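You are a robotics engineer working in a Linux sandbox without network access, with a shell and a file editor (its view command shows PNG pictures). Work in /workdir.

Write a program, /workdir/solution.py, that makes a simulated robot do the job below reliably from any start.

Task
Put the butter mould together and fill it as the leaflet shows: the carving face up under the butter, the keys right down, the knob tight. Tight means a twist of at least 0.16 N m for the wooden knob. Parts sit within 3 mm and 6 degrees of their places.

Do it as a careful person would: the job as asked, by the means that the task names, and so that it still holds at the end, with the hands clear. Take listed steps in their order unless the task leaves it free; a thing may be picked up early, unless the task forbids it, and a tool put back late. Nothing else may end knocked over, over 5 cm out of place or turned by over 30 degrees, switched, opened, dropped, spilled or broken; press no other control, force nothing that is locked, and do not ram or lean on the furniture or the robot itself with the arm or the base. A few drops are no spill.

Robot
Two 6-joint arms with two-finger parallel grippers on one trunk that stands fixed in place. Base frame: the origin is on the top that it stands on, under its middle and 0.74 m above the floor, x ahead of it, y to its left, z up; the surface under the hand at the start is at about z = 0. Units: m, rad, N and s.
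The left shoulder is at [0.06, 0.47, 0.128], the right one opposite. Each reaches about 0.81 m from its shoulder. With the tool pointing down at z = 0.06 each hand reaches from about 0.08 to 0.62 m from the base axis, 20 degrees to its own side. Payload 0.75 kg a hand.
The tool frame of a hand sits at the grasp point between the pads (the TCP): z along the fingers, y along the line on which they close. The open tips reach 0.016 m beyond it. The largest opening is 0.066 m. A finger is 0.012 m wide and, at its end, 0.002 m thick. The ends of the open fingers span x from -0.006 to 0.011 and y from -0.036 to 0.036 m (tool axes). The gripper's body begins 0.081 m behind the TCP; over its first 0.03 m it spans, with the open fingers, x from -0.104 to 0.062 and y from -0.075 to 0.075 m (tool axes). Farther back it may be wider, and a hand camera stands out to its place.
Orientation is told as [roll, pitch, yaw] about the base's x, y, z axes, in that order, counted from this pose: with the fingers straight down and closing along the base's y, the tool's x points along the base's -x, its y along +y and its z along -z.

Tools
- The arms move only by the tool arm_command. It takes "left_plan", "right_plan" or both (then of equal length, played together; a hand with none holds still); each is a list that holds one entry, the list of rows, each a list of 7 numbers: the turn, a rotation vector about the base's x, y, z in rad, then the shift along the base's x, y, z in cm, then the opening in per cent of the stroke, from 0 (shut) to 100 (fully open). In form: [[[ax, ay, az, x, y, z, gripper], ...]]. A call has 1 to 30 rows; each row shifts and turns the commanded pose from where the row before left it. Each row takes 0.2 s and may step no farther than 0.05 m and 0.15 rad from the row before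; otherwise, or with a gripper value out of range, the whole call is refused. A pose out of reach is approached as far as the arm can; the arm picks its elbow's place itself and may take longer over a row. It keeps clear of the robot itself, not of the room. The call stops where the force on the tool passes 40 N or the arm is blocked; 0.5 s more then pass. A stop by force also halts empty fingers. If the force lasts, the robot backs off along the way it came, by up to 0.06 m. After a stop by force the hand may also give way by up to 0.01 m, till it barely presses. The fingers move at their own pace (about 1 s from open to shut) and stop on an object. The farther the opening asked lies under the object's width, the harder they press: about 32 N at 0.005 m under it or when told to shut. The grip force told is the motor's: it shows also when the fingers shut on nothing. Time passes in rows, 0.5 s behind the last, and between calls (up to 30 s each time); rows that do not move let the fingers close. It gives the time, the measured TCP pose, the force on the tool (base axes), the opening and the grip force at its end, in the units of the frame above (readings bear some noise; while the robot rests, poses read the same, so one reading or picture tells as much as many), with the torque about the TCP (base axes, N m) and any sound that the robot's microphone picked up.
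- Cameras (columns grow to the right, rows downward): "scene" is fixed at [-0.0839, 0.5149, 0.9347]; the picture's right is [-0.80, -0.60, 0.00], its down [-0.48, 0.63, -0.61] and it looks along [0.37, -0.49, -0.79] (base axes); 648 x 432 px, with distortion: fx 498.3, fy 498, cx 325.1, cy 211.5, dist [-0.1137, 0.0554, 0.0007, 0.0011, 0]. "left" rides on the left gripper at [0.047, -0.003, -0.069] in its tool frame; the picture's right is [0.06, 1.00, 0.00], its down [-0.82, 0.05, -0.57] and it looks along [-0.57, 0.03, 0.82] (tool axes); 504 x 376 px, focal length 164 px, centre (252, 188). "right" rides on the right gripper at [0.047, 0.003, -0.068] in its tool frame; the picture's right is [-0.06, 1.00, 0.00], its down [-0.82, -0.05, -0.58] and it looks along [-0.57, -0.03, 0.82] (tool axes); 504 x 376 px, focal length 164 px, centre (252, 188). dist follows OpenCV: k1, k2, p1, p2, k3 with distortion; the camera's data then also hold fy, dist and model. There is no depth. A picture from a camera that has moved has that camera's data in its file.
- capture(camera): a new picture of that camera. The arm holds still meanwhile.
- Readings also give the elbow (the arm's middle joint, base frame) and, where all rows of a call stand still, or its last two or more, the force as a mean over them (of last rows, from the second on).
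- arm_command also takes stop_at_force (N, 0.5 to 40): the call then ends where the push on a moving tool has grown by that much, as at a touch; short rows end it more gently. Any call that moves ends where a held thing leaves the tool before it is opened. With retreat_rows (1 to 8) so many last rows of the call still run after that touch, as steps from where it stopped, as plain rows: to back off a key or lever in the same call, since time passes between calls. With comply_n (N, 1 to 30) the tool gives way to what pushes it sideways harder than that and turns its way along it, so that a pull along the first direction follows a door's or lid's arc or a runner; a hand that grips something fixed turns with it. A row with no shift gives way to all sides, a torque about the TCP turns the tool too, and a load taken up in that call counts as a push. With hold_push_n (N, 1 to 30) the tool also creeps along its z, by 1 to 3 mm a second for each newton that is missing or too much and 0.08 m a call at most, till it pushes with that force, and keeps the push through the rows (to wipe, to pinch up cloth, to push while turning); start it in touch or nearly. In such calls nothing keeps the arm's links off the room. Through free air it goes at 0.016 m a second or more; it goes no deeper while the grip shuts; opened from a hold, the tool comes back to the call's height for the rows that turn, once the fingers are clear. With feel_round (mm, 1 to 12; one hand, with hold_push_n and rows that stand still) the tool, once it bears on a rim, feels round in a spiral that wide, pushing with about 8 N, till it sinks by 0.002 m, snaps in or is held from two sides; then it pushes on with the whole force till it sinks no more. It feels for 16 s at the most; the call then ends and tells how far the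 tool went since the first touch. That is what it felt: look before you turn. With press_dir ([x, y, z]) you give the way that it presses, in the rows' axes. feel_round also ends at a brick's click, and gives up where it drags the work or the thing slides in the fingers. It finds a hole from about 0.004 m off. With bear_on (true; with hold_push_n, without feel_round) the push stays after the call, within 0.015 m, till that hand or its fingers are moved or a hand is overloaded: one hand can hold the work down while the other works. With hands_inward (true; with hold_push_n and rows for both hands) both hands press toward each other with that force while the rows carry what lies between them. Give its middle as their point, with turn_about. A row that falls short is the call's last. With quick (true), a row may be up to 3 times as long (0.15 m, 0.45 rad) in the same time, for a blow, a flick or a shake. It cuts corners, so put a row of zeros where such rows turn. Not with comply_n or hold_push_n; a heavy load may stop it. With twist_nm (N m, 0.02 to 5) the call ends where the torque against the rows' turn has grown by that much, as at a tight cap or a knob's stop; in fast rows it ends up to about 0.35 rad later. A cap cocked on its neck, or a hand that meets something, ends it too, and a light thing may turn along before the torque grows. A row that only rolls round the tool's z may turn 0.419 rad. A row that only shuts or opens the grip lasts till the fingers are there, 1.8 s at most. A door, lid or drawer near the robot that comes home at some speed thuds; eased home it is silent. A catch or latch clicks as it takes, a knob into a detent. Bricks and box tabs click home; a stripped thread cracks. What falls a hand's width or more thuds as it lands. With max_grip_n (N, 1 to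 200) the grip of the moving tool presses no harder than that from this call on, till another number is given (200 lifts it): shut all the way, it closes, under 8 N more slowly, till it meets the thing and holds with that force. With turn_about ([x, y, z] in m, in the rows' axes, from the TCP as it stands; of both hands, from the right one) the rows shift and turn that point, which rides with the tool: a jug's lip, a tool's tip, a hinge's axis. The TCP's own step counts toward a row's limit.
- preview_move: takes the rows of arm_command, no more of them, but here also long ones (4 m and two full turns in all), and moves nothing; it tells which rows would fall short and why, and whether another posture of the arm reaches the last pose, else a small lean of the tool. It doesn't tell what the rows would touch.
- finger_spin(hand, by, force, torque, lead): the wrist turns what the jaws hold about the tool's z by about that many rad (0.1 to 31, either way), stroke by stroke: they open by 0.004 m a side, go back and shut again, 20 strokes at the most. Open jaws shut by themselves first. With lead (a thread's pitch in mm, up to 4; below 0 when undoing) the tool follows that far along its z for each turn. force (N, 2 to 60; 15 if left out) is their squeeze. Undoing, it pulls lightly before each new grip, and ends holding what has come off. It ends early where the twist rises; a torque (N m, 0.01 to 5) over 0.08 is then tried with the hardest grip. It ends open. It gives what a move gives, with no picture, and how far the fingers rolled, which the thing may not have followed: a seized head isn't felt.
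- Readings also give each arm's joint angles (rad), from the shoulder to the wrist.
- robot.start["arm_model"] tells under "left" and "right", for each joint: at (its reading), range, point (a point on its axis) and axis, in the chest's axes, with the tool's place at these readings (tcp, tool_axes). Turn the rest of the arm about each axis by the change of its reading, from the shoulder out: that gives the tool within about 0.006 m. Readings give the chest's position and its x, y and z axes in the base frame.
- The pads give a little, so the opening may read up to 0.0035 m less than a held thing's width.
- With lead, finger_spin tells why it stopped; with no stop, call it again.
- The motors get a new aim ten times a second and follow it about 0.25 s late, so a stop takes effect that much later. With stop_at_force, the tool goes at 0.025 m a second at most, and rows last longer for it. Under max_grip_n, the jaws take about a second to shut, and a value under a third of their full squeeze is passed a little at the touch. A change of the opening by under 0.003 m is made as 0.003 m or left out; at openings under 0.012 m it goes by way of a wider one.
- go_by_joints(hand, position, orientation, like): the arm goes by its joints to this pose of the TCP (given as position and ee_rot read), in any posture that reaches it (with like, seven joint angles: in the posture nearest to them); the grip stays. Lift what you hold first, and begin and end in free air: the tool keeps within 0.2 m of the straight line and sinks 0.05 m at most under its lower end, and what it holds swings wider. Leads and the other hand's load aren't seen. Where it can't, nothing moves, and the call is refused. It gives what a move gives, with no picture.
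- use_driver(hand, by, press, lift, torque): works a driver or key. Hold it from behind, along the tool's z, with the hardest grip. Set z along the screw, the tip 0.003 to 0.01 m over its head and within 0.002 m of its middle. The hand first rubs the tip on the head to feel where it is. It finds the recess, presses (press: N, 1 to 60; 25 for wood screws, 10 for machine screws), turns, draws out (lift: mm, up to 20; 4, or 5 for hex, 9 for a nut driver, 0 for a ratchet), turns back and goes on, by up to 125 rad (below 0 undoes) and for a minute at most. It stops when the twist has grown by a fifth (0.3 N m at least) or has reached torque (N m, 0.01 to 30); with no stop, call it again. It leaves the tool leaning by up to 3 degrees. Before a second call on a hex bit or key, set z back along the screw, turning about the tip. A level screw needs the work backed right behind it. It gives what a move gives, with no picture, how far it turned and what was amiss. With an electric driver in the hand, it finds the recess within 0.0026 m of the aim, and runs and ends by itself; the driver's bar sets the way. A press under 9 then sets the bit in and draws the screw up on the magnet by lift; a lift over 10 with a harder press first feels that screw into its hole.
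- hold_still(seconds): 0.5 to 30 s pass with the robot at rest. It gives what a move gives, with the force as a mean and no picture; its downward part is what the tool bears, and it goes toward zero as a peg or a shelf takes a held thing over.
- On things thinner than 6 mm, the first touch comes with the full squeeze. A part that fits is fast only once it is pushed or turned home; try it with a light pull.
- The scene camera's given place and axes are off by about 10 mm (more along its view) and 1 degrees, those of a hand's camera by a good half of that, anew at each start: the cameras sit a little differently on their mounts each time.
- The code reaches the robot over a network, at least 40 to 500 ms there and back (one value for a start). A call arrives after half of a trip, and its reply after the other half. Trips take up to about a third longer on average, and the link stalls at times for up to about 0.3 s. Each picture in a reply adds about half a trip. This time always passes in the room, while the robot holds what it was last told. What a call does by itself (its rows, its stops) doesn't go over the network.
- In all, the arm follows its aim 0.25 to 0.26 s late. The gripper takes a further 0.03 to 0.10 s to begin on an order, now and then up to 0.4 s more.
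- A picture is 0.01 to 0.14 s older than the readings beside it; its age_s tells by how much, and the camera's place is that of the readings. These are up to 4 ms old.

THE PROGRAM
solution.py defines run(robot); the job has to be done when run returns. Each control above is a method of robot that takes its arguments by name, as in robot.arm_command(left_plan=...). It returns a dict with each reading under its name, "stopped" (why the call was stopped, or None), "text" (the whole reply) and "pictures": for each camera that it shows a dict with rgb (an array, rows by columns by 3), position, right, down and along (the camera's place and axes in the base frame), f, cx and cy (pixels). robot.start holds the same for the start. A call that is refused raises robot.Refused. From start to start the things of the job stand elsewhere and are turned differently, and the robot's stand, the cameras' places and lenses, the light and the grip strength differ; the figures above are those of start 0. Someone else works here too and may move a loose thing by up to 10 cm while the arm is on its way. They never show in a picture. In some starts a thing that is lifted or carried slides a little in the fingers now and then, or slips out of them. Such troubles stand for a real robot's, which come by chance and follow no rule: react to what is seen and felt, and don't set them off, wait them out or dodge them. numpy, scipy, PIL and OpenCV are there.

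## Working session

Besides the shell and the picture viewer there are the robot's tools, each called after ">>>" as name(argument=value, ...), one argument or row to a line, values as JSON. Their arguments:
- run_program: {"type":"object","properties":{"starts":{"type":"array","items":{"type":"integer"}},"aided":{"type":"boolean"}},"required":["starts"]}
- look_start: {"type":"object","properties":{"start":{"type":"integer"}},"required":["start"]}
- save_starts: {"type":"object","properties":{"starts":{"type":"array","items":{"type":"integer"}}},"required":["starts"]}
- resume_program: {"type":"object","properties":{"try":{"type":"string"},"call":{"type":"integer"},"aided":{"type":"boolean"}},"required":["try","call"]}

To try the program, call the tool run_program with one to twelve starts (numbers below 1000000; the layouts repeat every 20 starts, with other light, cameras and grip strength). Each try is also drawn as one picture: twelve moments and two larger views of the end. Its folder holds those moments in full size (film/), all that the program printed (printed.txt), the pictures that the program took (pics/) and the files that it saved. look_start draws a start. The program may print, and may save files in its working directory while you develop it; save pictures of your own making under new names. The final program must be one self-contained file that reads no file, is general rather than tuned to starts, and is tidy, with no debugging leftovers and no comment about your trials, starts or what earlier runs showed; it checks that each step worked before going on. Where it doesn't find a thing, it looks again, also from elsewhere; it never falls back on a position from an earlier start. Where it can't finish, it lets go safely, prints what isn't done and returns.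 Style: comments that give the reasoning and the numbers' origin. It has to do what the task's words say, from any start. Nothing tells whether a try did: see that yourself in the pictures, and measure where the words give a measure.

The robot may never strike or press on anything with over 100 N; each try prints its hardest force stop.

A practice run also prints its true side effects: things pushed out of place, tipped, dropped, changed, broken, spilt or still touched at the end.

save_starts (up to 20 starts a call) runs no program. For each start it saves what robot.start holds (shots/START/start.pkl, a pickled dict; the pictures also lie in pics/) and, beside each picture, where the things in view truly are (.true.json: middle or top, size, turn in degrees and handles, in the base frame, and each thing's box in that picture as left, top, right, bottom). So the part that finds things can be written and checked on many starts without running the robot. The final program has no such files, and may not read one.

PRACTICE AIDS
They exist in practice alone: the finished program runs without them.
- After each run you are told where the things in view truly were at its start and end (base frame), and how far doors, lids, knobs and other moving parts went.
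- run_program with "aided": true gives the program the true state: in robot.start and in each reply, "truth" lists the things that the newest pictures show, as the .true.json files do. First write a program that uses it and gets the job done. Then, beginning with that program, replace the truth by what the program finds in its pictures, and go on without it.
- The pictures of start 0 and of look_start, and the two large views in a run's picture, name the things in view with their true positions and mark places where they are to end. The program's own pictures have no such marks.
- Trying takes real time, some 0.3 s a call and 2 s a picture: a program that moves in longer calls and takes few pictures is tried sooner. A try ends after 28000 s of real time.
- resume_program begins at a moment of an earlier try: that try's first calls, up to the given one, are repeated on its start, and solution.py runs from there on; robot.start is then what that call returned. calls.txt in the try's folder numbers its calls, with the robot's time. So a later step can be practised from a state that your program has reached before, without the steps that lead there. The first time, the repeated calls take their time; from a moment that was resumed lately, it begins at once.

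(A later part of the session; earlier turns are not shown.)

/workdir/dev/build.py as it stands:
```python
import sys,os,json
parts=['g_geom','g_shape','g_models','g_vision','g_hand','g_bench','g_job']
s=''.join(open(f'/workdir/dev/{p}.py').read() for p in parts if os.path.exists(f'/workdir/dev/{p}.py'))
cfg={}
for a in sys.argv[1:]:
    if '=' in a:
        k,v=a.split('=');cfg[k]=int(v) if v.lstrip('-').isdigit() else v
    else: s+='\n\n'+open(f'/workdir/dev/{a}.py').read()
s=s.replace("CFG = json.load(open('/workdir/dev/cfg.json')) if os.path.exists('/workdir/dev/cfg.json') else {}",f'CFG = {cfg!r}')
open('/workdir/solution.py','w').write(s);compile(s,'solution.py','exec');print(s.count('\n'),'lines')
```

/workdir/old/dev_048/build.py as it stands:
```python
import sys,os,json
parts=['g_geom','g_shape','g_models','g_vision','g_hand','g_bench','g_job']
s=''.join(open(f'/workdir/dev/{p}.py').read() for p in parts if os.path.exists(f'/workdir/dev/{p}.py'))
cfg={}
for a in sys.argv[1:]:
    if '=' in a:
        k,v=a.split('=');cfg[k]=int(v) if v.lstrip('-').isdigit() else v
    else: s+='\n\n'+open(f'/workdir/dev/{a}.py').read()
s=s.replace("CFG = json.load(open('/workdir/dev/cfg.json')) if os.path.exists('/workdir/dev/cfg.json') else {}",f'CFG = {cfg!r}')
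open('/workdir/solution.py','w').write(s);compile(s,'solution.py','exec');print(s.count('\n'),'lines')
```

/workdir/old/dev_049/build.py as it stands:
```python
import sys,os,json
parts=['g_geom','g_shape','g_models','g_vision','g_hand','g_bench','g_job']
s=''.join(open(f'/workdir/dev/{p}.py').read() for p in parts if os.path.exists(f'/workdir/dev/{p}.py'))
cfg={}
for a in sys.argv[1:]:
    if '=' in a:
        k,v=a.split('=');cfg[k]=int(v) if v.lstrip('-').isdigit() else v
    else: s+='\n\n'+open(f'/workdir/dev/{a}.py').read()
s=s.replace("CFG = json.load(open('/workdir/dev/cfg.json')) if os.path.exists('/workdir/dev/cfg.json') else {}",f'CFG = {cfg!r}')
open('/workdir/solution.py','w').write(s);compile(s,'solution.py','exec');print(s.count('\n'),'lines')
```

View /workdir/pics/a.png

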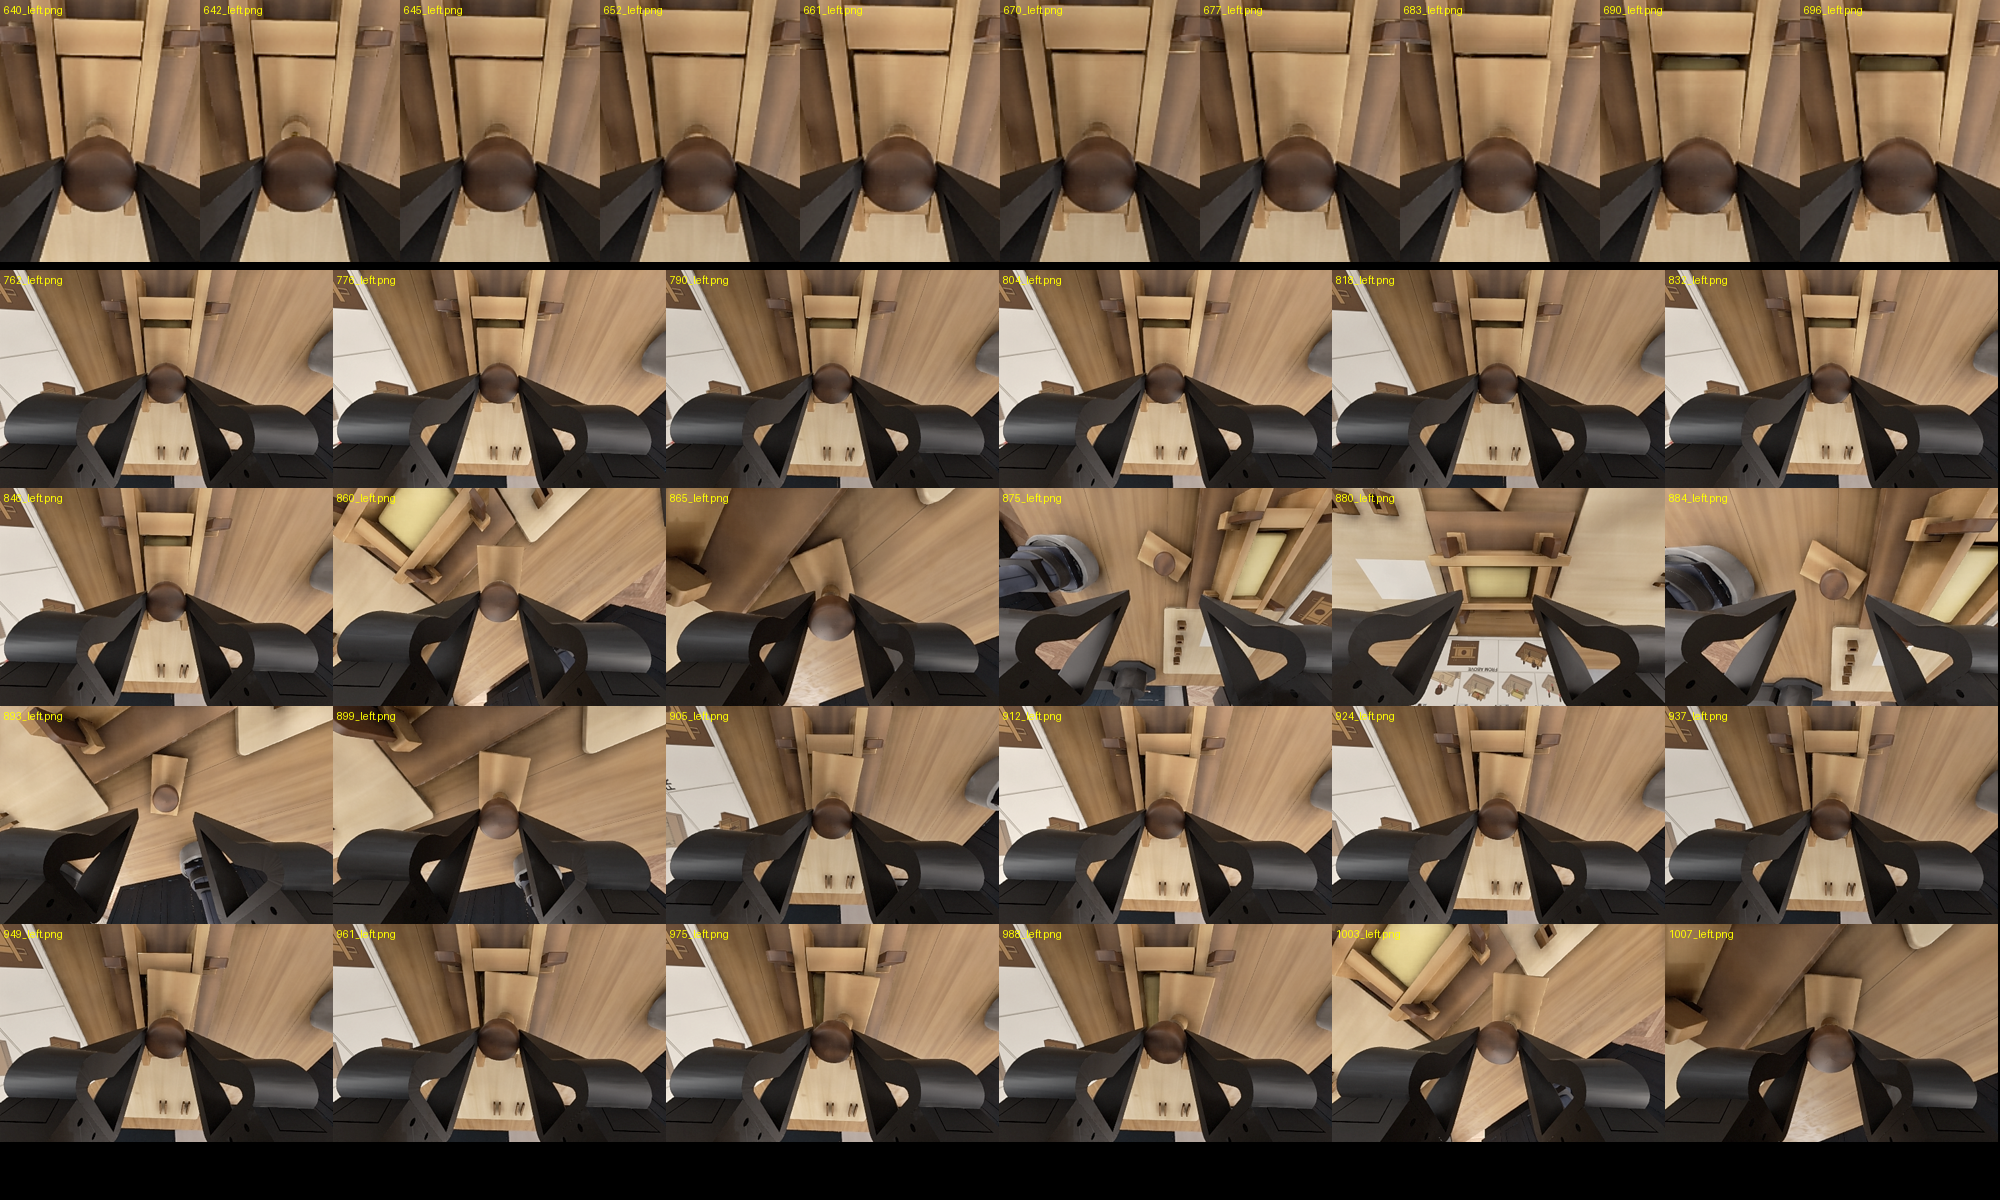

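```bash
cd /workdir; cp solution.py old/final_053.py; python3 dev/build.py x_dev troubles=4; cat dev/lk.py
```

```text
2172 lines
import subprocess,sys,re
# compact log: only load/true/bring essentials
o=subprocess.run(['python3','/workdir/dev/lg.py',*sys.argv[1:],'fine'],capture_output=True,text=True).stdout if 0 else None
import glob
f=glob.glob(f'/workdir/runs/{sys.argv[1]}/log.txt')[0];steps=sys.argv[2].split(',');on=False;out=[]
for l in open(f).read().split('\n'):
    m=re.search(r'===== (\d+)',l)
    if m: on=m.group(1) in steps
    if not on: continue
    l=re.sub(r'\[(\d+) \d+s\]',r'\1',l);l=re.sub(r' +',' ',l).replace('[ ','[').replace(' ]',']')
    if ' true ' not in l: l=re.sub(r"-?\d+\.\d\d+",lambda m:m.group(0) if m.string[m.end():m.end()+3] in (" at"," le"," to") else f"{float(m.group(0)):.1f}",l)
    else: l=re.sub(r'\[(.*?)\]',lambda m:'['+' '.join(str(round(float(x)*1000)) for x in m.group(1).split(','))+']',l)
    if ' left [' in l: l=l[:l.index(' left [')]
    l=re.sub(r'\.0\b|\.(?=[ \]])','',l).replace('-0 ','0 ').replace('-0]','0]')
    if l.startswith(' load'): l=' '+l.split()[1]+' '+l[l.index('tips'):] if 'load' not in sys.argv else l
    if l.startswith(' ') and l.split()[0] in ('en','si','ke','ca','bu','pr','kn') and not ('parts' in sys.argv or l.split()[0] in sys.argv): continue
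    if 'bring' in l: l=re.sub(r' now .*trim',' tr',l).replace('bring miss','b') if 'now' not in sys.argv else l
    if l.startswith(' ') and out and not l.startswith(' File'): out[-1]+=' |'+l
    else: out.append(l)
a=[x for x in sys.argv[3:] if ':' in x]
if 'looks' in sys.argv: out=[l for l in out if ' move ' not in l and ' travel ' not in l and ' b [' not in l]
if a: i,j=a[0].split(':');out=out[int(i) if i else None:int(j) if j else None]
print('\n'.join(l[:260] for l in out))
```

>>> run_program(
  starts=[124,129,130,134,135,136,137,138],
  aided=true,
)

```text
start 124: the program ran to its end; ended at 1410 s after 715 calls; force stops 0; side effects: none; picture: runs/054_start124/film.png
truly, at the start (base frame, m): mould plinth middle [0.335, 0.015, 0.011], turned -90.0 degrees; end board middle [0.302, 0.25, 0.045], turned -90.0 degrees; side board middle [0.262, 0.38, 0.041], turned -90.0 degrees; end board middle [0.302, 0.345, 0.045], turned -3.0 degrees; side board middle [0.347, 0.38, 0.041], turned -90.0 degrees; walnut key middle [0.251, -0.155, 0.046], turned -90.0 degrees; walnut key middle [0.25, -0.215, 0.046], turned -90.0 degrees; walnut key middle [0.25, -0.275, 0.046], turned -90.0 degrees; walnut key middle [0.25, -0.335, 0.046], turned -90.0 degrees; carved block middle [0.479, 0.311, 0.016], turned -25.0 degrees; butter block middle [0.422, -0.161, 0.029], turned 15.0 degrees; presser plate middle [0.502, -0.324, 0.032], turned -180.0 degrees; wooden knob middle [0.472, -0.26, 0.027], turned -90.0 degrees; butter board middle [0.362, -0.28, 0.016], turned -90.0 degrees; mould board middle [0.362, 0.31, 0.011], turned -90.0 degrees; butter mould leaflet middle [0.635, 0.015, 0.133], turned -90.0 degrees
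truly, at the end (base frame, m): mould plinth middle [0.335, 0.015, 0.011], turned -90.0 degrees; end board middle [0.335, -0.044, 0.049], turned -91.0 degrees; side board middle [0.37, 0.014, 0.053], turned -90.0 degrees; end board middle [0.335, 0.073, 0.049], turned 89.0 degrees; side board middle [0.301, 0.015, 0.053], turned -91.0 degrees; walnut key middle [0.386, 0.073, 0.066], turned -91.0 degrees; walnut key middle [0.285, 0.074, 0.066], turned 90.0 degrees; walnut key middle [0.385, -0.045, 0.066], turned -91.0 degrees; walnut key middle [0.284, -0.044, 0.066], turned 89.0 degrees; presser plate middle [0.334, 0.015, 0.094], turned -90.0 degrees; wooden knob middle [0.334, 0.015, 0.121], turned -89.0 degrees; mould board middle [0.361, 0.31, 0.011], turned -90.0 degrees; butter board middle [0.361, -0.28, 0.016], turned -90.0 degrees
The mould is together and filled, and the knob is tight.
0:survey@0 1:end@43 2:end@76 3:carved@109 4:side@138 5:side@196 6:key@254 7:key@295 8:key@336 9:key@377 10:butter@419 11:presser@478 12:knob@512 13:end@714 t 1410 cpu 120

start 129: the program ran to its end; ended at 1858 s after 912 calls; force stops 0; side effects: none; picture: runs/054_start129/film.png
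truly, at the start (base frame, m): mould plinth middle [0.335, -0.085, 0.011], turned -90.0 degrees; end board middle [0.302, 0.15, 0.045], turned -90.0 degrees; side board middle [0.262, 0.28, 0.041], turned -90.0 degrees; end board middle [0.22, 0.358, 0.045], turned 173.0 degrees; side board middle [0.347, 0.28, 0.041], turned -90.0 degrees; walnut key middle [0.251, -0.255, 0.046], turned -90.0 degrees; walnut key middle [0.25, -0.315, 0.046], turned -90.0 degrees; walnut key middle [0.25, -0.375, 0.046], turned -90.0 degrees; walnut key middle [0.25, -0.435, 0.046], turned -90.0 degrees; carved block middle [0.455, 0.205, 0.016], turned -96.0 degrees; butter block middle [0.464, -0.269, 0.029], turned 92.0 degrees; presser plate middle [0.328, -0.543, 0.032], turned -115.0 degrees; wooden knob middle [0.386, -0.362, 0.027], turned 60.0 degrees; mould board middle [0.362, 0.21, 0.011], turned -90.0 degrees; butter board middle [0.362, -0.38, 0.016], turned -90.0 degrees; butter mould leaflet middle [0.635, -0.085, 0.133], turned -90.0 degrees
truly, at the end (base frame, m): mould plinth middle [0.314, -0.085, 0.011], turned -94.0 degrees; end board middle [0.31, -0.144, 0.049], turned -94.0 degrees; side board middle [0.349, -0.088, 0.053], turned 86.0 degrees; end board middle [0.318, -0.026, 0.049], turned 86.0 degrees; side board middle [0.279, -0.083, 0.053], turned -94.0 degrees; walnut key middle [0.368, -0.03, 0.066], turned -94.0 degrees; walnut key middle [0.268, -0.023, 0.066], turned 86.0 degrees; walnut key middle [0.36, -0.148, 0.066], turned -94.0 degrees; walnut key middle [0.259, -0.141, 0.066], turned 86.0 degrees; carved block middle [0.315, -0.085, 0.028], turned 86.0 degrees; butter block middle [0.314, -0.085, 0.053], turned 86.0 degrees; presser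 plate middle [0.313, -0.086, 0.094], turned -94.0 degrees; wooden knob middle [0.313, -0.086, 0.121], turned -44.0 degrees; butter board middle [0.361, -0.38, 0.016], turned -90.0 degrees; mould board middle [0.362, 0.21, 0.011], turned -90.0 degrees
Trouble: the carved block does not go right down.
Trouble: the carved block does not go right down.
Trouble: the left arm was stopped in row 8 (left hand): the held thing left the tool; the commanded pose is now the measured one.
The mould is together and filled, and the knob is tight.
0:survey@0 1:end@43 2:end@84 3:carved@116 ! 4:review@141 5:carved@144 ! 6:review@199 7:carved@201 ! 8:search@213 9:review@220 10:carved@222 11:side@251 12:side@424 13:key@489 14:key@538 15:key@580 16:key@621 17:butter@663 18:presser@724 19:knob@756 20:end@911 t 1858 cpu 144

start 130: the program ran to its end; ended at 902 s after 574 calls; force stops 0; side effects: bm side1 is still touched; picture: runs/054_start130/film.png
truly, at the start (base frame, m): mould plinth middle [0.335, 0.015, 0.011], turned -90.0 degrees; end board middle [0.302, 0.25, 0.045], turned -90.0 degrees; side board middle [0.262, 0.38, 0.041], turned -90.0 degrees; end board middle [0.158, 0.163, 0.035], turned -95.0 degrees; side board middle [0.347, 0.38, 0.041], turned -90.0 degrees; walnut key middle [0.251, -0.155, 0.046], turned -90.0 degrees; walnut key middle [0.25, -0.215, 0.046], turned -90.0 degrees; walnut key middle [0.25, -0.275, 0.046], turned -90.0 degrees; walnut key middle [0.25, -0.335, 0.046], turned -90.0 degrees; carved block middle [0.464, 0.271, 0.016], turned 88.0 degrees; butter block middle [0.383, -0.176, 0.029], turned -4.0 degrees; presser plate middle [0.386, -0.377, 0.032], turned 14.0 degrees; wooden knob middle [0.472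, -0.26, 0.027], turned -90.0 degrees; butter board middle [0.362, -0.28, 0.016], turned -90.0 degrees; mould board middle [0.362, 0.31, 0.011], turned -90.0 degrees; butter mould leaflet middle [0.635, 0.015, 0.133], turned -90.0 degrees
truly, at the end (base frame, m): mould plinth middle [0.318, 0.017, 0.011], turned -87.0 degrees; end board middle [0.322, -0.042, 0.049], turned -87.0 degrees; side board middle [0.398, 0.019, 0.09], turned -82.0 degrees; end board middle [0.314, 0.075, 0.049], turned -86.0 degrees; side board middle [0.347, 0.381, 0.041], turned -90.0 degrees; walnut key middle [0.251, -0.155, 0.046], turned -90.0 degrees; walnut key middle [0.25, -0.215, 0.046], turned -90.0 degrees; walnut key middle [0.25, -0.275, 0.046], turned -90.0 degrees; walnut key middle [0.25, -0.335, 0.046], turned -90.0 degrees; carved block middle [0.318, 0.016, 0.028], turned -87.0 degrees; butter block middle [0.383, -0.176, 0.029], turned -4.0 degrees; presser plate middle [0.386, -0.377, 0.032], turned 14.0 degrees; wooden knob middle [0.472, -0.26, 0.027], turned -90.0 degrees; butter mould leaflet middle [0.635, 0.015, 0.133], turned -90.0 degrees; mould board middle [0.362, 0.311, 0.011], turned -90.0 degrees; butter board middle [0.362, -0.28, 0.016], turned -90.0 degrees
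Trouble: the carved block is not where it was.
Trouble: the side board does not slide home.
Trouble: the side board does not slide home.
Trouble: the side board does not slide home.
Trouble: the side board does not go in.
0:survey@0 1:end@43 2:end@76 3:carved@116 ! 4:search@122 5:review@129 6:carved@131 7:side@160 ! 8:review@263 9:side@267 ! 10:review@392 11:side@396 ! 12:review@495 13:side@499 ! 14:review@574 t 902 cpu 89

start 134: the program ran to its end; ended at 1395 s after 803 calls; force stops 0; side effects: none; picture: runs/054_start134/film.png
truly, at the start (base frame, m): mould plinth middle [0.335, -0.085, 0.011], turned -90.0 degrees; end board middle [0.302, 0.15, 0.045], turned -90.0 degrees; side board middle [0.262, 0.28, 0.041], turned -90.0 degrees; end board middle [0.213, 0.063, 0.045], turned -86.0 degrees; side board middle [0.347, 0.28, 0.041], turned -90.0 degrees; walnut key middle [0.251, -0.255, 0.046], turned -90.0 degrees; walnut key middle [0.25, -0.315, 0.046], turned -90.0 degrees; walnut key middle [0.25, -0.375, 0.046], turned -90.0 degrees; walnut key middle [0.25, -0.435, 0.046], turned -90.0 degrees; carved block middle [0.452, 0.179, 0.016], turned -149.0 degrees; butter block middle [0.386, -0.299, 0.029], turned 28.0 degrees; presser plate middle [0.467, -0.463, 0.032], turned -109.0 degrees; wooden knob middle [0.472, -0.36, 0.027], turned -90.0 degrees; mould board middle [0.362, 0.21, 0.011], turned -90.0 degrees; butter board middle [0.362, -0.38, 0.016], turned -90.0 degrees; butter mould leaflet middle [0.635, -0.085, 0.133], turned -90.0 degrees
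truly, at the end (base frame, m): mould plinth middle [0.333, -0.08, 0.011], turned -88.0 degrees; end board middle [0.335, -0.139, 0.049], turned -89.0 degrees; side board middle [0.368, -0.079, 0.053], turned -88.0 degrees; end board middle [0.331, -0.021, 0.049], turned -89.0 degrees; side board middle [0.298, -0.081, 0.053], turned -88.0 degrees; walnut key middle [0.382, -0.019, 0.066], turned -89.0 degrees; walnut key middle [0.281, -0.022, 0.066], turned 91.0 degrees; walnut key middle [0.385, -0.137, 0.066], turned -89.0 degrees; walnut key middle [0.284, -0.14, 0.066], turned 92.0 degrees; carved block middle [0.334, -0.08, 0.028], turned 92.0 degrees; butter block middle [0.333, -0.08, 0.053], turned -88.0 degrees; presser plate middle [0.333, -0.079, 0.094], turned -90.0 degrees; wooden knob middle [0.333, -0.079, 0.121], turned -147.0 degrees; butter board middle [0.362, -0.38, 0.016], turned -90.0 degrees; mould board middle [0.36, 0.21, 0.011], turned -90.0 degrees
The mould is together and filled, and the knob is tight.
0:survey@0 1:end@43 2:end@89 3:carved@121 4:side@150 5:side@268 6:key@335 7:key@377 8:key@419 9:key@475 10:butter@525 11:presser@586 12:knob@619 13:end@802 t 1395 cpu 123

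start 135: the program ran to its end; ended at 1327 s after 720 calls; force stops 0; side effects: none; picture: runs/054_start135/film.png
truly, at the start (base frame, m): mould plinth middle [0.335, 0.065, 0.011], turned -90.0 degrees; end board middle [0.302, 0.3, 0.045], turned -90.0 degrees; side board middle [0.262, 0.43, 0.041], turned -90.0 degrees; end board middle [0.302, 0.23, 0.045], turned -90.0 degrees; side board middle [0.347, 0.43, 0.041], turned -90.0 degrees; walnut key middle [0.251, -0.105, 0.046], turned -90.0 degrees; walnut key middle [0.25, -0.165, 0.046], turned -90.0 degrees; walnut key middle [0.25, -0.225, 0.046], turned -90.0 degrees; walnut key middle [0.25, -0.285, 0.046], turned -90.0 degrees; carved block middle [0.499, 0.428, 0.016], turned -57.0 degrees; butter block middle [0.393, -0.087, 0.029], turned 180.0 degrees; presser plate middle [0.328, -0.394, 0.032], turned -164.0 degrees; mould board middle [0.362, 0.36, 0.011], turned -90.0 degrees; butter board middle [0.362, -0.23, 0.016], turned -90.0 degrees; butter mould leaflet middle [0.638, 0.076, 0.133], turned -90.0 degrees
truly, at the end (base frame, m): mould plinth middle [0.334, 0.067, 0.011], turned -90.0 degrees; end board middle [0.333, 0.008, 0.049], turned -91.0 degrees; side board middle [0.368, 0.066, 0.053], turned -91.0 degrees; end board middle [0.334, 0.126, 0.049], turned -91.0 degrees; side board middle [0.299, 0.067, 0.053], turned -91.0 degrees; walnut key middle [0.284, 0.127, 0.066], turned 89.0 degrees; walnut key middle [0.383, 0.008, 0.066], turned -91.0 degrees; walnut key middle [0.385, 0.125, 0.066], turned -91.0 degrees; walnut key middle [0.283, 0.009, 0.066], turned 88.0 degrees; presser plate middle [0.334, 0.067, 0.094], turned -92.0 degrees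; wooden knob middle [0.334, 0.067, 0.121], turned 85.0 degrees; mould board middle [0.362, 0.36, 0.011], turned -90.0 degrees; butter board middle [0.361, -0.231, 0.016], turned -90.0 degrees
Trouble: the right arm was stopped in row 8 (right hand): the held thing left the tool; the commanded pose is now the measured one.
The mould is together and filled, and the knob is tight.
0:survey@0 1:end@43 2:end@76 3:carved@108 4:side@138 5:side@210 6:key@268 7:key@310 8:key@351 9:key@391 10:butter@433 ! 11:search@447 12:review@455 13:butter@457 14:presser@499 15:knob@533 16:end@719 t 1327 cpu 123

start 136: the program ran to its end; ended at 1217 s after 658 calls; force stops 0; side effects: none; picture: runs/054_start136/film.png
truly, at the start (base frame, m): mould plinth middle [0.335, 0.065, 0.011], turned -90.0 degrees; end board middle [0.302, 0.3, 0.045], turned -90.0 degrees; side board middle [0.262, 0.43, 0.041], turned -90.0 degrees; end board middle [0.302, 0.23, 0.045], turned -90.0 degrees; side board middle [0.347, 0.43, 0.041], turned -90.0 degrees; walnut key middle [0.251, -0.105, 0.046], turned -90.0 degrees; walnut key middle [0.25, -0.165, 0.046], turned -90.0 degrees; walnut key middle [0.25, -0.225, 0.046], turned -90.0 degrees; walnut key middle [0.25, -0.285, 0.046], turned -90.0 degrees; carved block middle [0.486, 0.485, 0.016], turned -4.0 degrees; butter block middle [0.355, -0.134, 0.029], turned 77.0 degrees; presser plate middle [0.404, -0.332, 0.032], turned 173.0 degrees; wooden knob middle [0.472, -0.21, 0.027], turned -90.0 degrees; mould board middle [0.362, 0.36, 0.011], turned -90.0 degrees; butter board middle [0.362, -0.23, 0.016], turned -90.0 degrees; butter mould leaflet middle [0.635, 0.065, 0.133], turned -90.0 degrees
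truly, at the end (base frame, m): mould plinth middle [0.336, 0.064, 0.011], turned -90.0 degrees; end board middle [0.335, 0.004, 0.049], turned -90.0 degrees; side board middle [0.371, 0.063, 0.053], turned -90.0 degrees; end board middle [0.336, 0.122, 0.049], turned -90.0 degrees; side board middle [0.301, 0.063, 0.053], turned -90.0 degrees; walnut key middle [0.285, 0.122, 0.066], turned 90.0 degrees; walnut key middle [0.386, 0.004, 0.066], turned -90.0 degrees; walnut key middle [0.387, 0.122, 0.066], turned -90.0 degrees; walnut key middle [0.285, 0.004, 0.066], turned 90.0 degrees; presser plate middle [0.335, 0.063, 0.094], turned -92.0 degrees; wooden knob middle [0.335, 0.063, 0.121], turned 83.0 degrees; mould board middle [0.362, 0.36, 0.011], turned -90.0 degrees; butter board middle [0.362, -0.23, 0.016], turned -90.0 degrees
The mould is together and filled, and the knob is tight.
0:survey@0 1:end@43 2:end@76 3:carved@108 4:side@136 5:side@194 6:key@249 7:key@291 8:key@333 9:key@373 10:butter@414 11:presser@471 12:knob@503 13:end@657 t 1217 cpu 119

start 137: the program ran to its end; ended at 1436 s after 744 calls; force stops 0; side effects: none; picture: runs/054_start137/film.png
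truly, at the start (base frame, m): mould plinth middle [0.335, 0.015, 0.011], turned -90.0 degrees; end board middle [0.305, 0.304, 0.045], turned -3.0 degrees; side board middle [0.262, 0.38, 0.041], turned -90.0 degrees; end board middle [0.178, 0.141, 0.035], turned 161.0 degrees; side board middle [0.347, 0.38, 0.041], turned -90.0 degrees; walnut key middle [0.251, -0.155, 0.046], turned -90.0 degrees; walnut key middle [0.25, -0.215, 0.046], turned -90.0 degrees; walnut key middle [0.25, -0.275, 0.046], turned -90.0 degrees; walnut key middle [0.25, -0.335, 0.046], turned -90.0 degrees; carved block middle [0.419, 0.388, 0.016], turned -10.0 degrees; butter block middle [0.411, -0.189, 0.029], turned 180.0 degrees; presser plate middle [0.358, -0.409, 0.032], turned -10.0 degrees; wooden knob middle [0.472, -0.26, 0.027], turned -90.0 degrees; butter board middle [0.362, -0.28, 0.016], turned -90.0 degrees; mould board middle [0.362, 0.31, 0.011], turned -90.0 degrees; butter mould leaflet middle [0.635, 0.015, 0.133], turned -90.0 degrees
truly, at the end (base frame, m): mould plinth middle [0.335, 0.014, 0.011], turned -90.0 degrees; end board middle [0.335, -0.045, 0.049], turned 90.0 degrees; side board middle [0.37, 0.013, 0.053], turned -91.0 degrees; end board middle [0.335, 0.073, 0.049], turned 89.0 degrees; side board middle [0.301, 0.014, 0.053], turned -91.0 degrees; walnut key middle [0.386, 0.073, 0.066], turned -91.0 degrees; walnut key middle [0.285, 0.073, 0.066], turned 89.0 degrees; walnut key middle [0.385, -0.045, 0.066], turned -90.0 degrees; walnut key middle [0.284, -0.045, 0.066], turned 89.0 degrees; presser plate middle [0.335, 0.013, 0.094], turned 88.0 degrees; wooden knob middle [0.335, 0.013, 0.121], turned 101.0 degrees; mould board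 middle [0.362, 0.31, 0.011], turned -90.0 degrees; butter board middle [0.362, -0.28, 0.016], turned -90.0 degrees
The mould is together and filled, and the knob is tight.
0:survey@0 1:end@43 2:end@77 3:carved@126 4:side@154 5:side@228 6:key@286 7:key@326 8:key@368 9:key@409 10:butter@451 11:presser@498 12:knob@530 13:end@743 t 1436 cpu 120

start 138: the program ran to its end; ended at 1549 s after 798 calls; force stops 0; side effects: none; picture: runs/054_start138/film.png
truly, at the start (base frame, m): mould plinth middle [0.335, 0.015, 0.011], turned -90.0 degrees; end board middle [0.302, 0.25, 0.045], turned -90.0 degrees; side board middle [0.262, 0.38, 0.041], turned -90.0 degrees; end board middle [0.302, 0.18, 0.045], turned -90.0 degrees; side board middle [0.347, 0.38, 0.041], turned -90.0 degrees; walnut key middle [0.251, -0.155, 0.046], turned -90.0 degrees; walnut key middle [0.25, -0.215, 0.046], turned -90.0 degrees; walnut key middle [0.25, -0.275, 0.046], turned -90.0 degrees; walnut key middle [0.25, -0.335, 0.046], turned -90.0 degrees; carved block middle [0.49, 0.342, 0.016], turned 102.0 degrees; butter block middle [0.425, -0.164, 0.029], turned -2.0 degrees; presser plate middle [0.401, -0.341, 0.032], turned -94.0 degrees; wooden knob middle [0.472, -0.26, 0.027], turned -90.0 degrees; butter board middle [0.362, -0.28, 0.016], turned -90.0 degrees; mould board middle [0.362, 0.31, 0.011], turned -90.0 degrees; butter mould leaflet middle [0.635, 0.015, 0.133], turned -90.0 degrees
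truly, at the end (base frame, m): mould plinth middle [0.334, 0.017, 0.011], turned -90.0 degrees; end board middle [0.335, -0.042, 0.049], turned -90.0 degrees; side board middle [0.369, 0.016, 0.053], turned -90.0 degrees; end board middle [0.334, 0.076, 0.049], turned -90.0 degrees; side board middle [0.3, 0.017, 0.053], turned -90.0 degrees; walnut key middle [0.385, 0.075, 0.066], turned -90.0 degrees; walnut key middle [0.284, 0.075, 0.066], turned 90.0 degrees; walnut key middle [0.385, -0.042, 0.066], turned -90.0 degrees; walnut key middle [0.284, -0.042, 0.066], turned 90.0 degrees; presser plate middle [0.334, 0.016, 0.094], turned -91.0 degrees; wooden knob middle [0.334, 0.016, 0.121], turned 93.0 degrees; mould board middle [0.362, 0.31, 0.011], turned -90.0 degrees; butter board middle [0.362, -0.28, 0.016], turned -90.0 degrees
Trouble: the side board does not slide home.
The mould is together and filled, and the knob is tight.
0:survey@0 1:end@43 2:end@75 3:carved@107 4:side@140 5:side@208 ! 6:review@308 7:side@311 8:key@384 9:key@426 10:key@467 11:key@508 12:butter@550 13:presser@599 14:knob@633 15:end@797 t 1549 cpu 134
```

```bash
cd /workdir; python3 dev/lk.py 054_start130 7 en now | cut -c1-250 | head -120
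```

```text
160 ===== 7 side board
160 plan left side board 4.8 0 z [0 -0.6 -0.8] x [0 0.8 -0.6]
160 plan left side board 4.8 0 z [0 -0.6 -0.8] x [0 0.8 -0.6]
163 travel l off [1.5 0 -0.5] [0.6 -0.3 0.1] q2 2.4 tw 0 w 29.9
164 look#56 0.77 | side board 0.81 at [-75.1 363.7 -12.5] [-0.2 -0.1 0.4]
165 move l off [0.7 0.5 -0.2] [0.7 -0.4 -0.1] q2 2.5 tw 0 w 29.9
166 look#57 0.77 | side board 0.80 at [-75.2 363.2 -12.3] [-0.4 -0.2 0.2]
167 move l off [1.4 1 -1.4] [0.6 -0.2 -0.1] q2 2.5 tw 0 w 29.9
168 grip 0 -> 11.6 32.4
169 move l off [-1.7 0.7 -3.2] [0.3 0.3 0.3] q2 2.5 tw 0 w 11.6
170 true side [262 381 73] -90 1;
170 look#58 0.78 | 0.73 tips [-0.7 19.4 42.5] [-40 -0.3 -0.3]
171 travel l off [3.6 -2.6 66.9] [-4.4 -5.1 0] q2 1.5 tw -0.1 w 11.6
172 true side [418 18 144] -86 5;
172 wide side board 0.05 to 0.61 at [0.1 3.2 -3.3 4.3 0 0.2]
172 look#59 0.77 | 0.61 tips [-0.5 19.4 44.3] [-44.2 -0.4 -0.1] | mould 0.78 at [0.9 -0.8 -0.1] | now [86 3.5 91.6] [0.3 -4.7 3.8] | en [0 0 0 -0.9 0.2 0] | en [0 0 0 0 0 0]
173 bring miss [0.8 -0.5 1.8] now [81.2 1.1 26.2] [0.2 -0.3 4.1] trim [0 0 0]
174 true side [417 15 79] -86 1;
174 look#60 0.78 | 0.52 tips [-0.5 19.4 44.3] [-44.2 -0.4 -0.1] | mould 0.81 at [1.5 -1.1 0] | now [81.8 0.1 25.9] [0.2 -0.6 3.7] | en [0.3 -0.2 -0.1 -1.4 -0.1 0.4] | en [0.2 0.7 0 -0.1 -0.1 0.1]
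175 bring miss [0.5 0 1.4] now [81.6 1.3 6.6] [0.1 -0.3 3.9] trim [0 0 0]
176 true side [417 17 60] -86 0;
176 look#61 0.78 | 0.57 tips [-0.5 19.4 44.3] [-44.2 -0.4 -0.1] | mould 0.75 at [1.4 -1.3 0.2] | now [81.9 1.4 6.4] [0 -0.1 3.9] | en [0.2 -0.2 -0.1 -0.4 0 0.1] | en [-0.2 0.7 0 0.4 0.1 0.2]
177 bring miss [-0.9 1.2 -4.1] now [82.9 0 0.1] [-0.4 -0.3 4.3] trim [0 0 0]
178 true side [418 16 53] -85 0;
178 look#62 0.78 | 0.59 tips [-0.6 19.4 44.2] [-44.7 -0.4 -0.1] | mould 0.78 at [1.5 -1.2 0.3] | now [83.3 0 -0.4] [-0.3 -0.2 4.4] | en [0.1 -0.2 0 -0.5 0.3 -0.3] | en [-0.3 0.6 0 0.2 0.5 -0.1]
179 bring miss [-1.9 1.3 -1.3] now [83.1 -0.4 -0.2] [-0.4 -0.3 4.4] trim [0 0 0]
180 bring miss [0.7 -0.2 -1.1] now [78 1.1 -0.2] [-0.1 0 4.1] trim [0 0 0]
181 bring miss [-1.6 0 -1.1] now [78.1 1 -0.2] [-0.2 -0.3 4.3] trim [0.4 -0.1 0]
182 bring miss [1.4 0.1 -1.2] now [72.6 0.8 -0.1] [-0.1 -0.1 4.3] trim [-0.6 -0.1 0]
183 bring miss [-0.1 0.5 -1.1] now [72 0.4 -0.2] [-0.2 -0.4 4] trim [-0.6 -0.1 0]
184 bring miss [-1.1 0.4 -0.9] now [71.4 0.5 -0.3] [-0.2 -0.1 4.2] trim [-0.6 -0.1 0]
185 bring miss [-0.4 0.2 -1.3] now [69 0.7 -0.1] [-0.1 -0.6 4.2] trim [-0.6 -0.1 0]
186 true side [404 17 53] -85 1;
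186 look#63 0.73 | 0.47 tips [-0.6 19.4 44.3] [-44.7 -0.4 -0.1] | mould 0.76 at [1.5 -1.4 0.3] | now [69.2 0.6 -0.7] [0.1 -0.7 3.8] | en [0.1 -0.1 0 -0.2 0.1 0.5] | en [0 0.4 -0.1 -0.8 0.2 -0.1]
186 entered [-0.6 -0.1 0]
187 bring miss [-0.1 0.5 -1] now [71.1 0.4 -0.5] [0.1 -0.4 5.9] trim [-0.6 -0.1 0]
188 bring miss [1.9 1.3 -1.3] now [67.4 -0.4 -0.4] [-0.2 -0.1 5.2] trim [-0.6 -0.1 0]
189 bring miss [1.5 0.6 -1] now [66.3 0.3 -0.5] [0 -0.2 4.1] trim [0.6 0.6 0]
190 bring miss [0.4 0.5 -1.5] now [65.5 0.3 -0.2] [-0.2 -0.1 3.6] trim [1.5 1 0]
191 bring miss [0.7 0.6 -1.8] now [64.3 0.2 0] [-0.3 -0.1 2.7] trim [1.5 1 0]
192 bring miss [-0.9 0.2 -1.4] now [64.4 0.5 -0.2] [-0.1 -0.2 2.5] trim [1.5 1 0]
193 bring miss [-1.9 -0.3 -1.6] now [64 1.1 -0.1] [-0.2 0 2.2] trim [1.5 1 0]
194 true side [399 18 54] -87 0; carved [334 16 28] -90 0;
194 look#64 0.73 | 0.42 tips [-0.6 19.3 44.3] [-44.7 -0.3 -0.4] | mould 0.75 at [2.1 -1.2 0.3] | now [64.3 0.3 -0.3] [-0.2 0 2.9] | en [-0.1 0 0.1 0.1 0.2 0.1] | en [-0.5 0.2 -0.1 -0.8 0.1 0.1]
194 entered [1.5 1 0]
195 grip 0 -> 11.9 11.2
196 bring miss [-0.3 0.5 -3.2] now [64.6 -0.3 -0.8] [-0.3 -0.1 2.8] trim [1.5 0 0]
197 look#65 0.71 | 0.28 tips [-0.6 19.4 43.3] [-44.9 -0.2 -0.6] | mould 0.73 at [2.1 -0.8 0.4] | now [64.8 -0.1 0.2] [0.1 -0.3 3] | en [0.1 -0.1 0 0.2 0.2 0.1] | en [-0.6 0.3 -0.1 0.6 0.1 0.2]
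198 bring miss [0 0.6 -1.6] now [61.8 -0.6 0.1] [-0.2 0.1 0.4] trim [1.5 0 0]
199 bring miss [-3 0.5 -1.6] now [61.8 -0.5 0.1] [-0.2 0.1 0.4] trim [1.5 0 0]
200 bring miss [-2.5 0.3 -1.6] now [58.3 -0.3 0.1] [0.1 -0.2 0.3] trim [1.5 0 0]
201 bring miss [-1.7 0.3 -1.6] now [54.5 -0.3 0.1] [-0.1 -0.1 0.2] trim [1.5 0 0]
202 bring miss [-3.5 0.3 -1.7] now [53.3 -0.3 0.2] [-0.2 -0.1 0.3] trim [1.5 0 0]
203 true side [388 17 53] -90 1;
203 look#66 0.70 | 0.41 tips [-0.8 19.4 43.4] [-44.9 -0.2 -0.6] | mould 0.73 at [2 -0.7 0.3] | now [53.8 -0.8 0.3] [-0.2 -0.1 0] | en [0 0 0 0 0 0] | en [0 0 0.1 -0.8 -0.1 -0.7]
204 bring miss [-0.7 0.7 -3.9] now [54.5 -1.5 -0.1] [-0.3 -0.4 0] trim [1.5 0 0]
205 look#67 0.70 | 0.17 tips [-0.8 19.4 43.1] [-45.2 -0.2 -0.6] | mould 0.71 at [1.8 -0.7 0.3] | now [54.8 -0.5 0.5] [0 -0.5 0.1] | en [0 0 0 0 0 0] | en [-0.1 0 0 -0.8 0.2 -0.8]
206 bring miss [-2.5 1.1 -1.9] now [54.3 -1.1 0.4] [-0.6 -0.3 0.2] trim [1.5 0 0]
207 bring miss [-3.5 -0.8 -2.5] now [52.2 0.8 0.9] [-0.3 -0.2 0.4] trim [1.5 0 0]
208 true mould [333 17 11] -89 0; side [386 19 54] -90 0; end [332 76 49] -89 1;
208 look#68 0.52 | 0.24 tips [-0.8 19.4 43.1] [-45.2 -0.2 -0.6]
208 wide plinth 0.00 to 0.65 at [-1.6 -0.2 0 0 0 0.7] | mould 0.70 at [0.4 -1.1 0.8] | now [53.8 -0.4 0.7] [-0.4 -0.1 0] | en [0 0 0 0 0 0] | en [0.1 0 0.1 -1.4 -0.2 -0.8]
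209 relax l [-0.2 0.1 0.2]
210 grip 20 -> 19.4 0
211 move l off [-0.1 -0.2 -0.9] [-0.1 0.1 0] q2 1.7 tw 0 w 19.7
212 grip 0 -> 11.6 11.2
213 bring miss [-0.6 0.7 -6.1] now [55.6 -1.1 2.1] [-0.6 -0.3 0.5] trim [1.5 0 0]
214 true end [333 -42 49] -88 0;
214 look#69 0.69 | 0.31 tips [-0.6 19.7 45] [-45.8 -0.5 -0.1] | mould 0.72 at [-0.1 -1.1 1] | now [56.4 -1.2 -0.1] [0.1 -0.3 -0.2] | en [0 -0.1 0 0.3 0.1 0.2] | en [0.1 0.1 0 -0.7 0.2 -0.3]
215 bring miss [-3.2 1.1 -1.4] now [56.6 -1.1 -0.1] [-0.3 -0.6 0.3] trim [1.5 0 0]
216 look#70 0.76 | 0.49 tips [-0.8 19.3 45.1] [-45.8 -0.6 0.3] | mould 0.77 at [-0.1 -0.8 1] | now [56.5 -1.2 0.1] [-0.3 -0.5 -0.2] | en [0 0 0 0 0.3 0.1] | en [0.1 0.1 0.1 -0.7 0.2 -0.8]
217 relax l [-0.1 0.3 0.1]
218 grip 20 -> 19.4 0
219 move l off [0.2 0.1 0.2] [0 -0.1 0] q2 1.7 tw 0.1 w 19.7
220 grip 0 -> 11.9 10.9
221 bring miss [-0.1 0.7 -4] now [58.1 -1.1 0] [-0.4 -0.3 -0.1] trim [1.5 0 0]
222 look#71 0.74 | 0.45 tips [-0.7 19.9 45] [-46.2 -0.6 0.3] | mould 0.76 at [-0.3 -0.6 0.8] | now [58.4 -1.3 -0.1] [-0.1 -0.2 0] | en [-0.4 0.2 0 -0.5 -0.4 -0.2] | en [0.1 -0.1 0.1 -0.8 0.3 -0.7]
223 bring miss [-2.1 0.5 -1.4] now [57.5 -0.5 -0.1] [-0.1 -0.1 0] trim [1.5 0 0]
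224 bring miss [-2.3 0.2 -1.9] now [54.7 -0.2 0.3] [-0.3 -0.3 0.2] trim [1.5 0 0]
225 bring miss [-4.8 -0.6 -1.5] now [54.2 0.6 0] [-0.2 -0.2 0.6] trim [1.5 0 0]
226 true carved [331 17 28] -89 0;
226 look#72 0.73 | 0.48 tips [-0.7 19.9 45] [-46.2 -0.5 -0.1] | mould 0.75 at [-0.2 -0.8 0.8] | now [54.8 -0.1 -0.1] [-0.1 -0.2 0.8] | en [0 0 0 0 0 0] | en [0 0.1 0.1 -0.9 0.3 -0.4]
227 relax l [-0.1 0.2 0.1]
228 grip 20 -> 19.4 0
229 move l off [0.1 0.1 0] [0.1 -0.1 0.1] q2 1.7 tw 0 w 19.7
230 grip 0 -> 11.6 12
231 bring miss [0.1 0.4 -4.1] now [56.9 0.8 0.1] [-0.2 -0.2 0.9] trim [1.5 0 0]
232 true mould [330 18 11] -88 0; end [329 77 49] -88 0;
232 look#73 0.60 | 0.32 tips [-0.8 19.7 45] [-46.4 -0.5 0] | mould 0.78 at [-1.3 -0.8 1.1] | now [58.5 0.8 -0.1] [0.1 -0.2 0.7] | en [0 0 0 0 0 0] | en [0.1 0 0.1 -0.6 0.3 0.2]
233 bring miss [-2.8 -0.1 -1.5] now [58.3 0.1 0] [0 -0.4 0.3] trim [1.5 0 0]
234 bring miss [-3.8 0.4 -1.7] now [56.2 -0.4 0.2] [-0.3 -0.3 0.2] trim [1.5 0 0]
235 look#74 0.73 | 0.53 tips [-0.9 20.7 45] [-46.4 -0.4 -0.2] | mould 0.75 at [-1.7 -0.5 1.2] | now [56.5 -1.4 0.1] [-0.3 -0.2 0.3] | en [0 0 0 0 0 0] | en [0.2 0.1 0.1 -0.6 0.4 -0.7]
236 relax l [-0.2 -0.1 0]
237 grip 20 -> 19.4 0
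238 move l off [0.2 0.1 0] [0 -0.1 0.1] q2 1.7 tw 0 w 19.4
239 grip 0 -> 11.6 13.1
240 bring miss [-1 1 -4.3] now [58.9 -1.1 0.3] [-0.3 -0.4 0.5] trim [1.5 0 0]
241 look#75 0.72 | 0.56 tips [-1.1 21 45.2] [-46.7 -0.4 -0.2] | mould 0.74 at [-1.9 -0.5 1.2] | now [59.3 -1.4 -0.2] [-0.1 -0.2 0.5] | en [-0.2 0.1 0 -0.3 -0.3 -0.1] | en [-0.1 0 0.1 -0.6 0.5 -0.7]
242 bring miss [-2.2 1.1 -1.1] now [58.4 -1.1 -0.4] [-0.2 -0.2 0.1] trim [1.5 0 0]
243 bring miss [-1.1 -0.3 -1] now [54.4 0.3 -0.5] [-0.2 -0.2 0.1] trim [1.5 0 0]
244 bring miss [-4.7 -0.3 -1.1] now [55 0.3 -0.4] [-0.2 -0.2 0.7] trim [1.5 0 0]
245 true side [383 21 53] -88 1;
245 look#76 0.75 | 0.44 tips [-0.9 21 45.3] [-46.7 -0.3 -0.4] | mould 0.77 at [-1.9 -0.6 1.3] | now [54.9 -0.3 -0.2] [-0.1 -0.2 0.5] | en [0 0 0 0 0 0] | en [-0.1 0 0.1 -0.6 0.4 -0.4]
246 relax l [-0.1 0.1 0]
247 grip 20 -> 19.4 0
248 move l off [0.1 0 0.2] [0.1 0 0] q2 1.8 tw 0 w 19.7
249 grip 0 -> 11.6 12.8
250 bring miss [-0.9 0.9 -3.7] now [56.9 -0.2 -0.3] [-0.4 -0.1 0.6] trim [1.5 0 0]
251 true end [331 -40 49] -87 0; end [325 78 49] -87 0; carved [328 19 28] -87 0;
251 look#77 0.52 | 0.33 tips [-0.9 21 44.8] [-47.1 -0.3 -0.4]
251 wide plinth 0.00 to 0.72 at [-1.5 1 0 0 0 0.5] | mould 0.77 at [-3.7 0.4 1.8] | now [59.2 -1 0.1] [-0.1 -0.1 0.3] | en [-0.4 0.2 0 -0.4 -0.3 -0.2] | en [0 -0.1 0.1 -0.5 0.4 -0.2]
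252 bring miss [-2.7 1.5 -1.6] now [58.9 -1.5 0.1] [-0.5 -0.2 0.2] trim [1.5 0 0]
253 bring miss [-1.7 0 -1.5] now [54.9 0 0] [-0.2 -0.2 0.1] trim [1.5 0 0]
254 bring miss [-5.2 0.2 -1.7] now [55.4 -0.2 0.2] [-0.4 -0.4 0.6] trim [1.5 0 0]
255 look#78 0.73 | 0.48 tips [-0.9 21 44.8] [-47.1 -0.3 -0.4] | mould 0.73 at [-3.5 0.4 2.1] | now [55.1 -0.6 0.3] [-0.3 -0.4 0.1] | en [0 0 0 0 0 0] | en [0 0 0.1 -0.6 0.4 -0.2]
256 relax l [0.2 -0.3 0]
257 grip 20 -> 19.4 0
258 move l off [0 0.1 -0.2] [0 0 -0.1] q2 1.8 tw 0.1 w 19.7
259 grip 0 -> 11.6 12.4
259 TROUBLE the side board does not slide home
```

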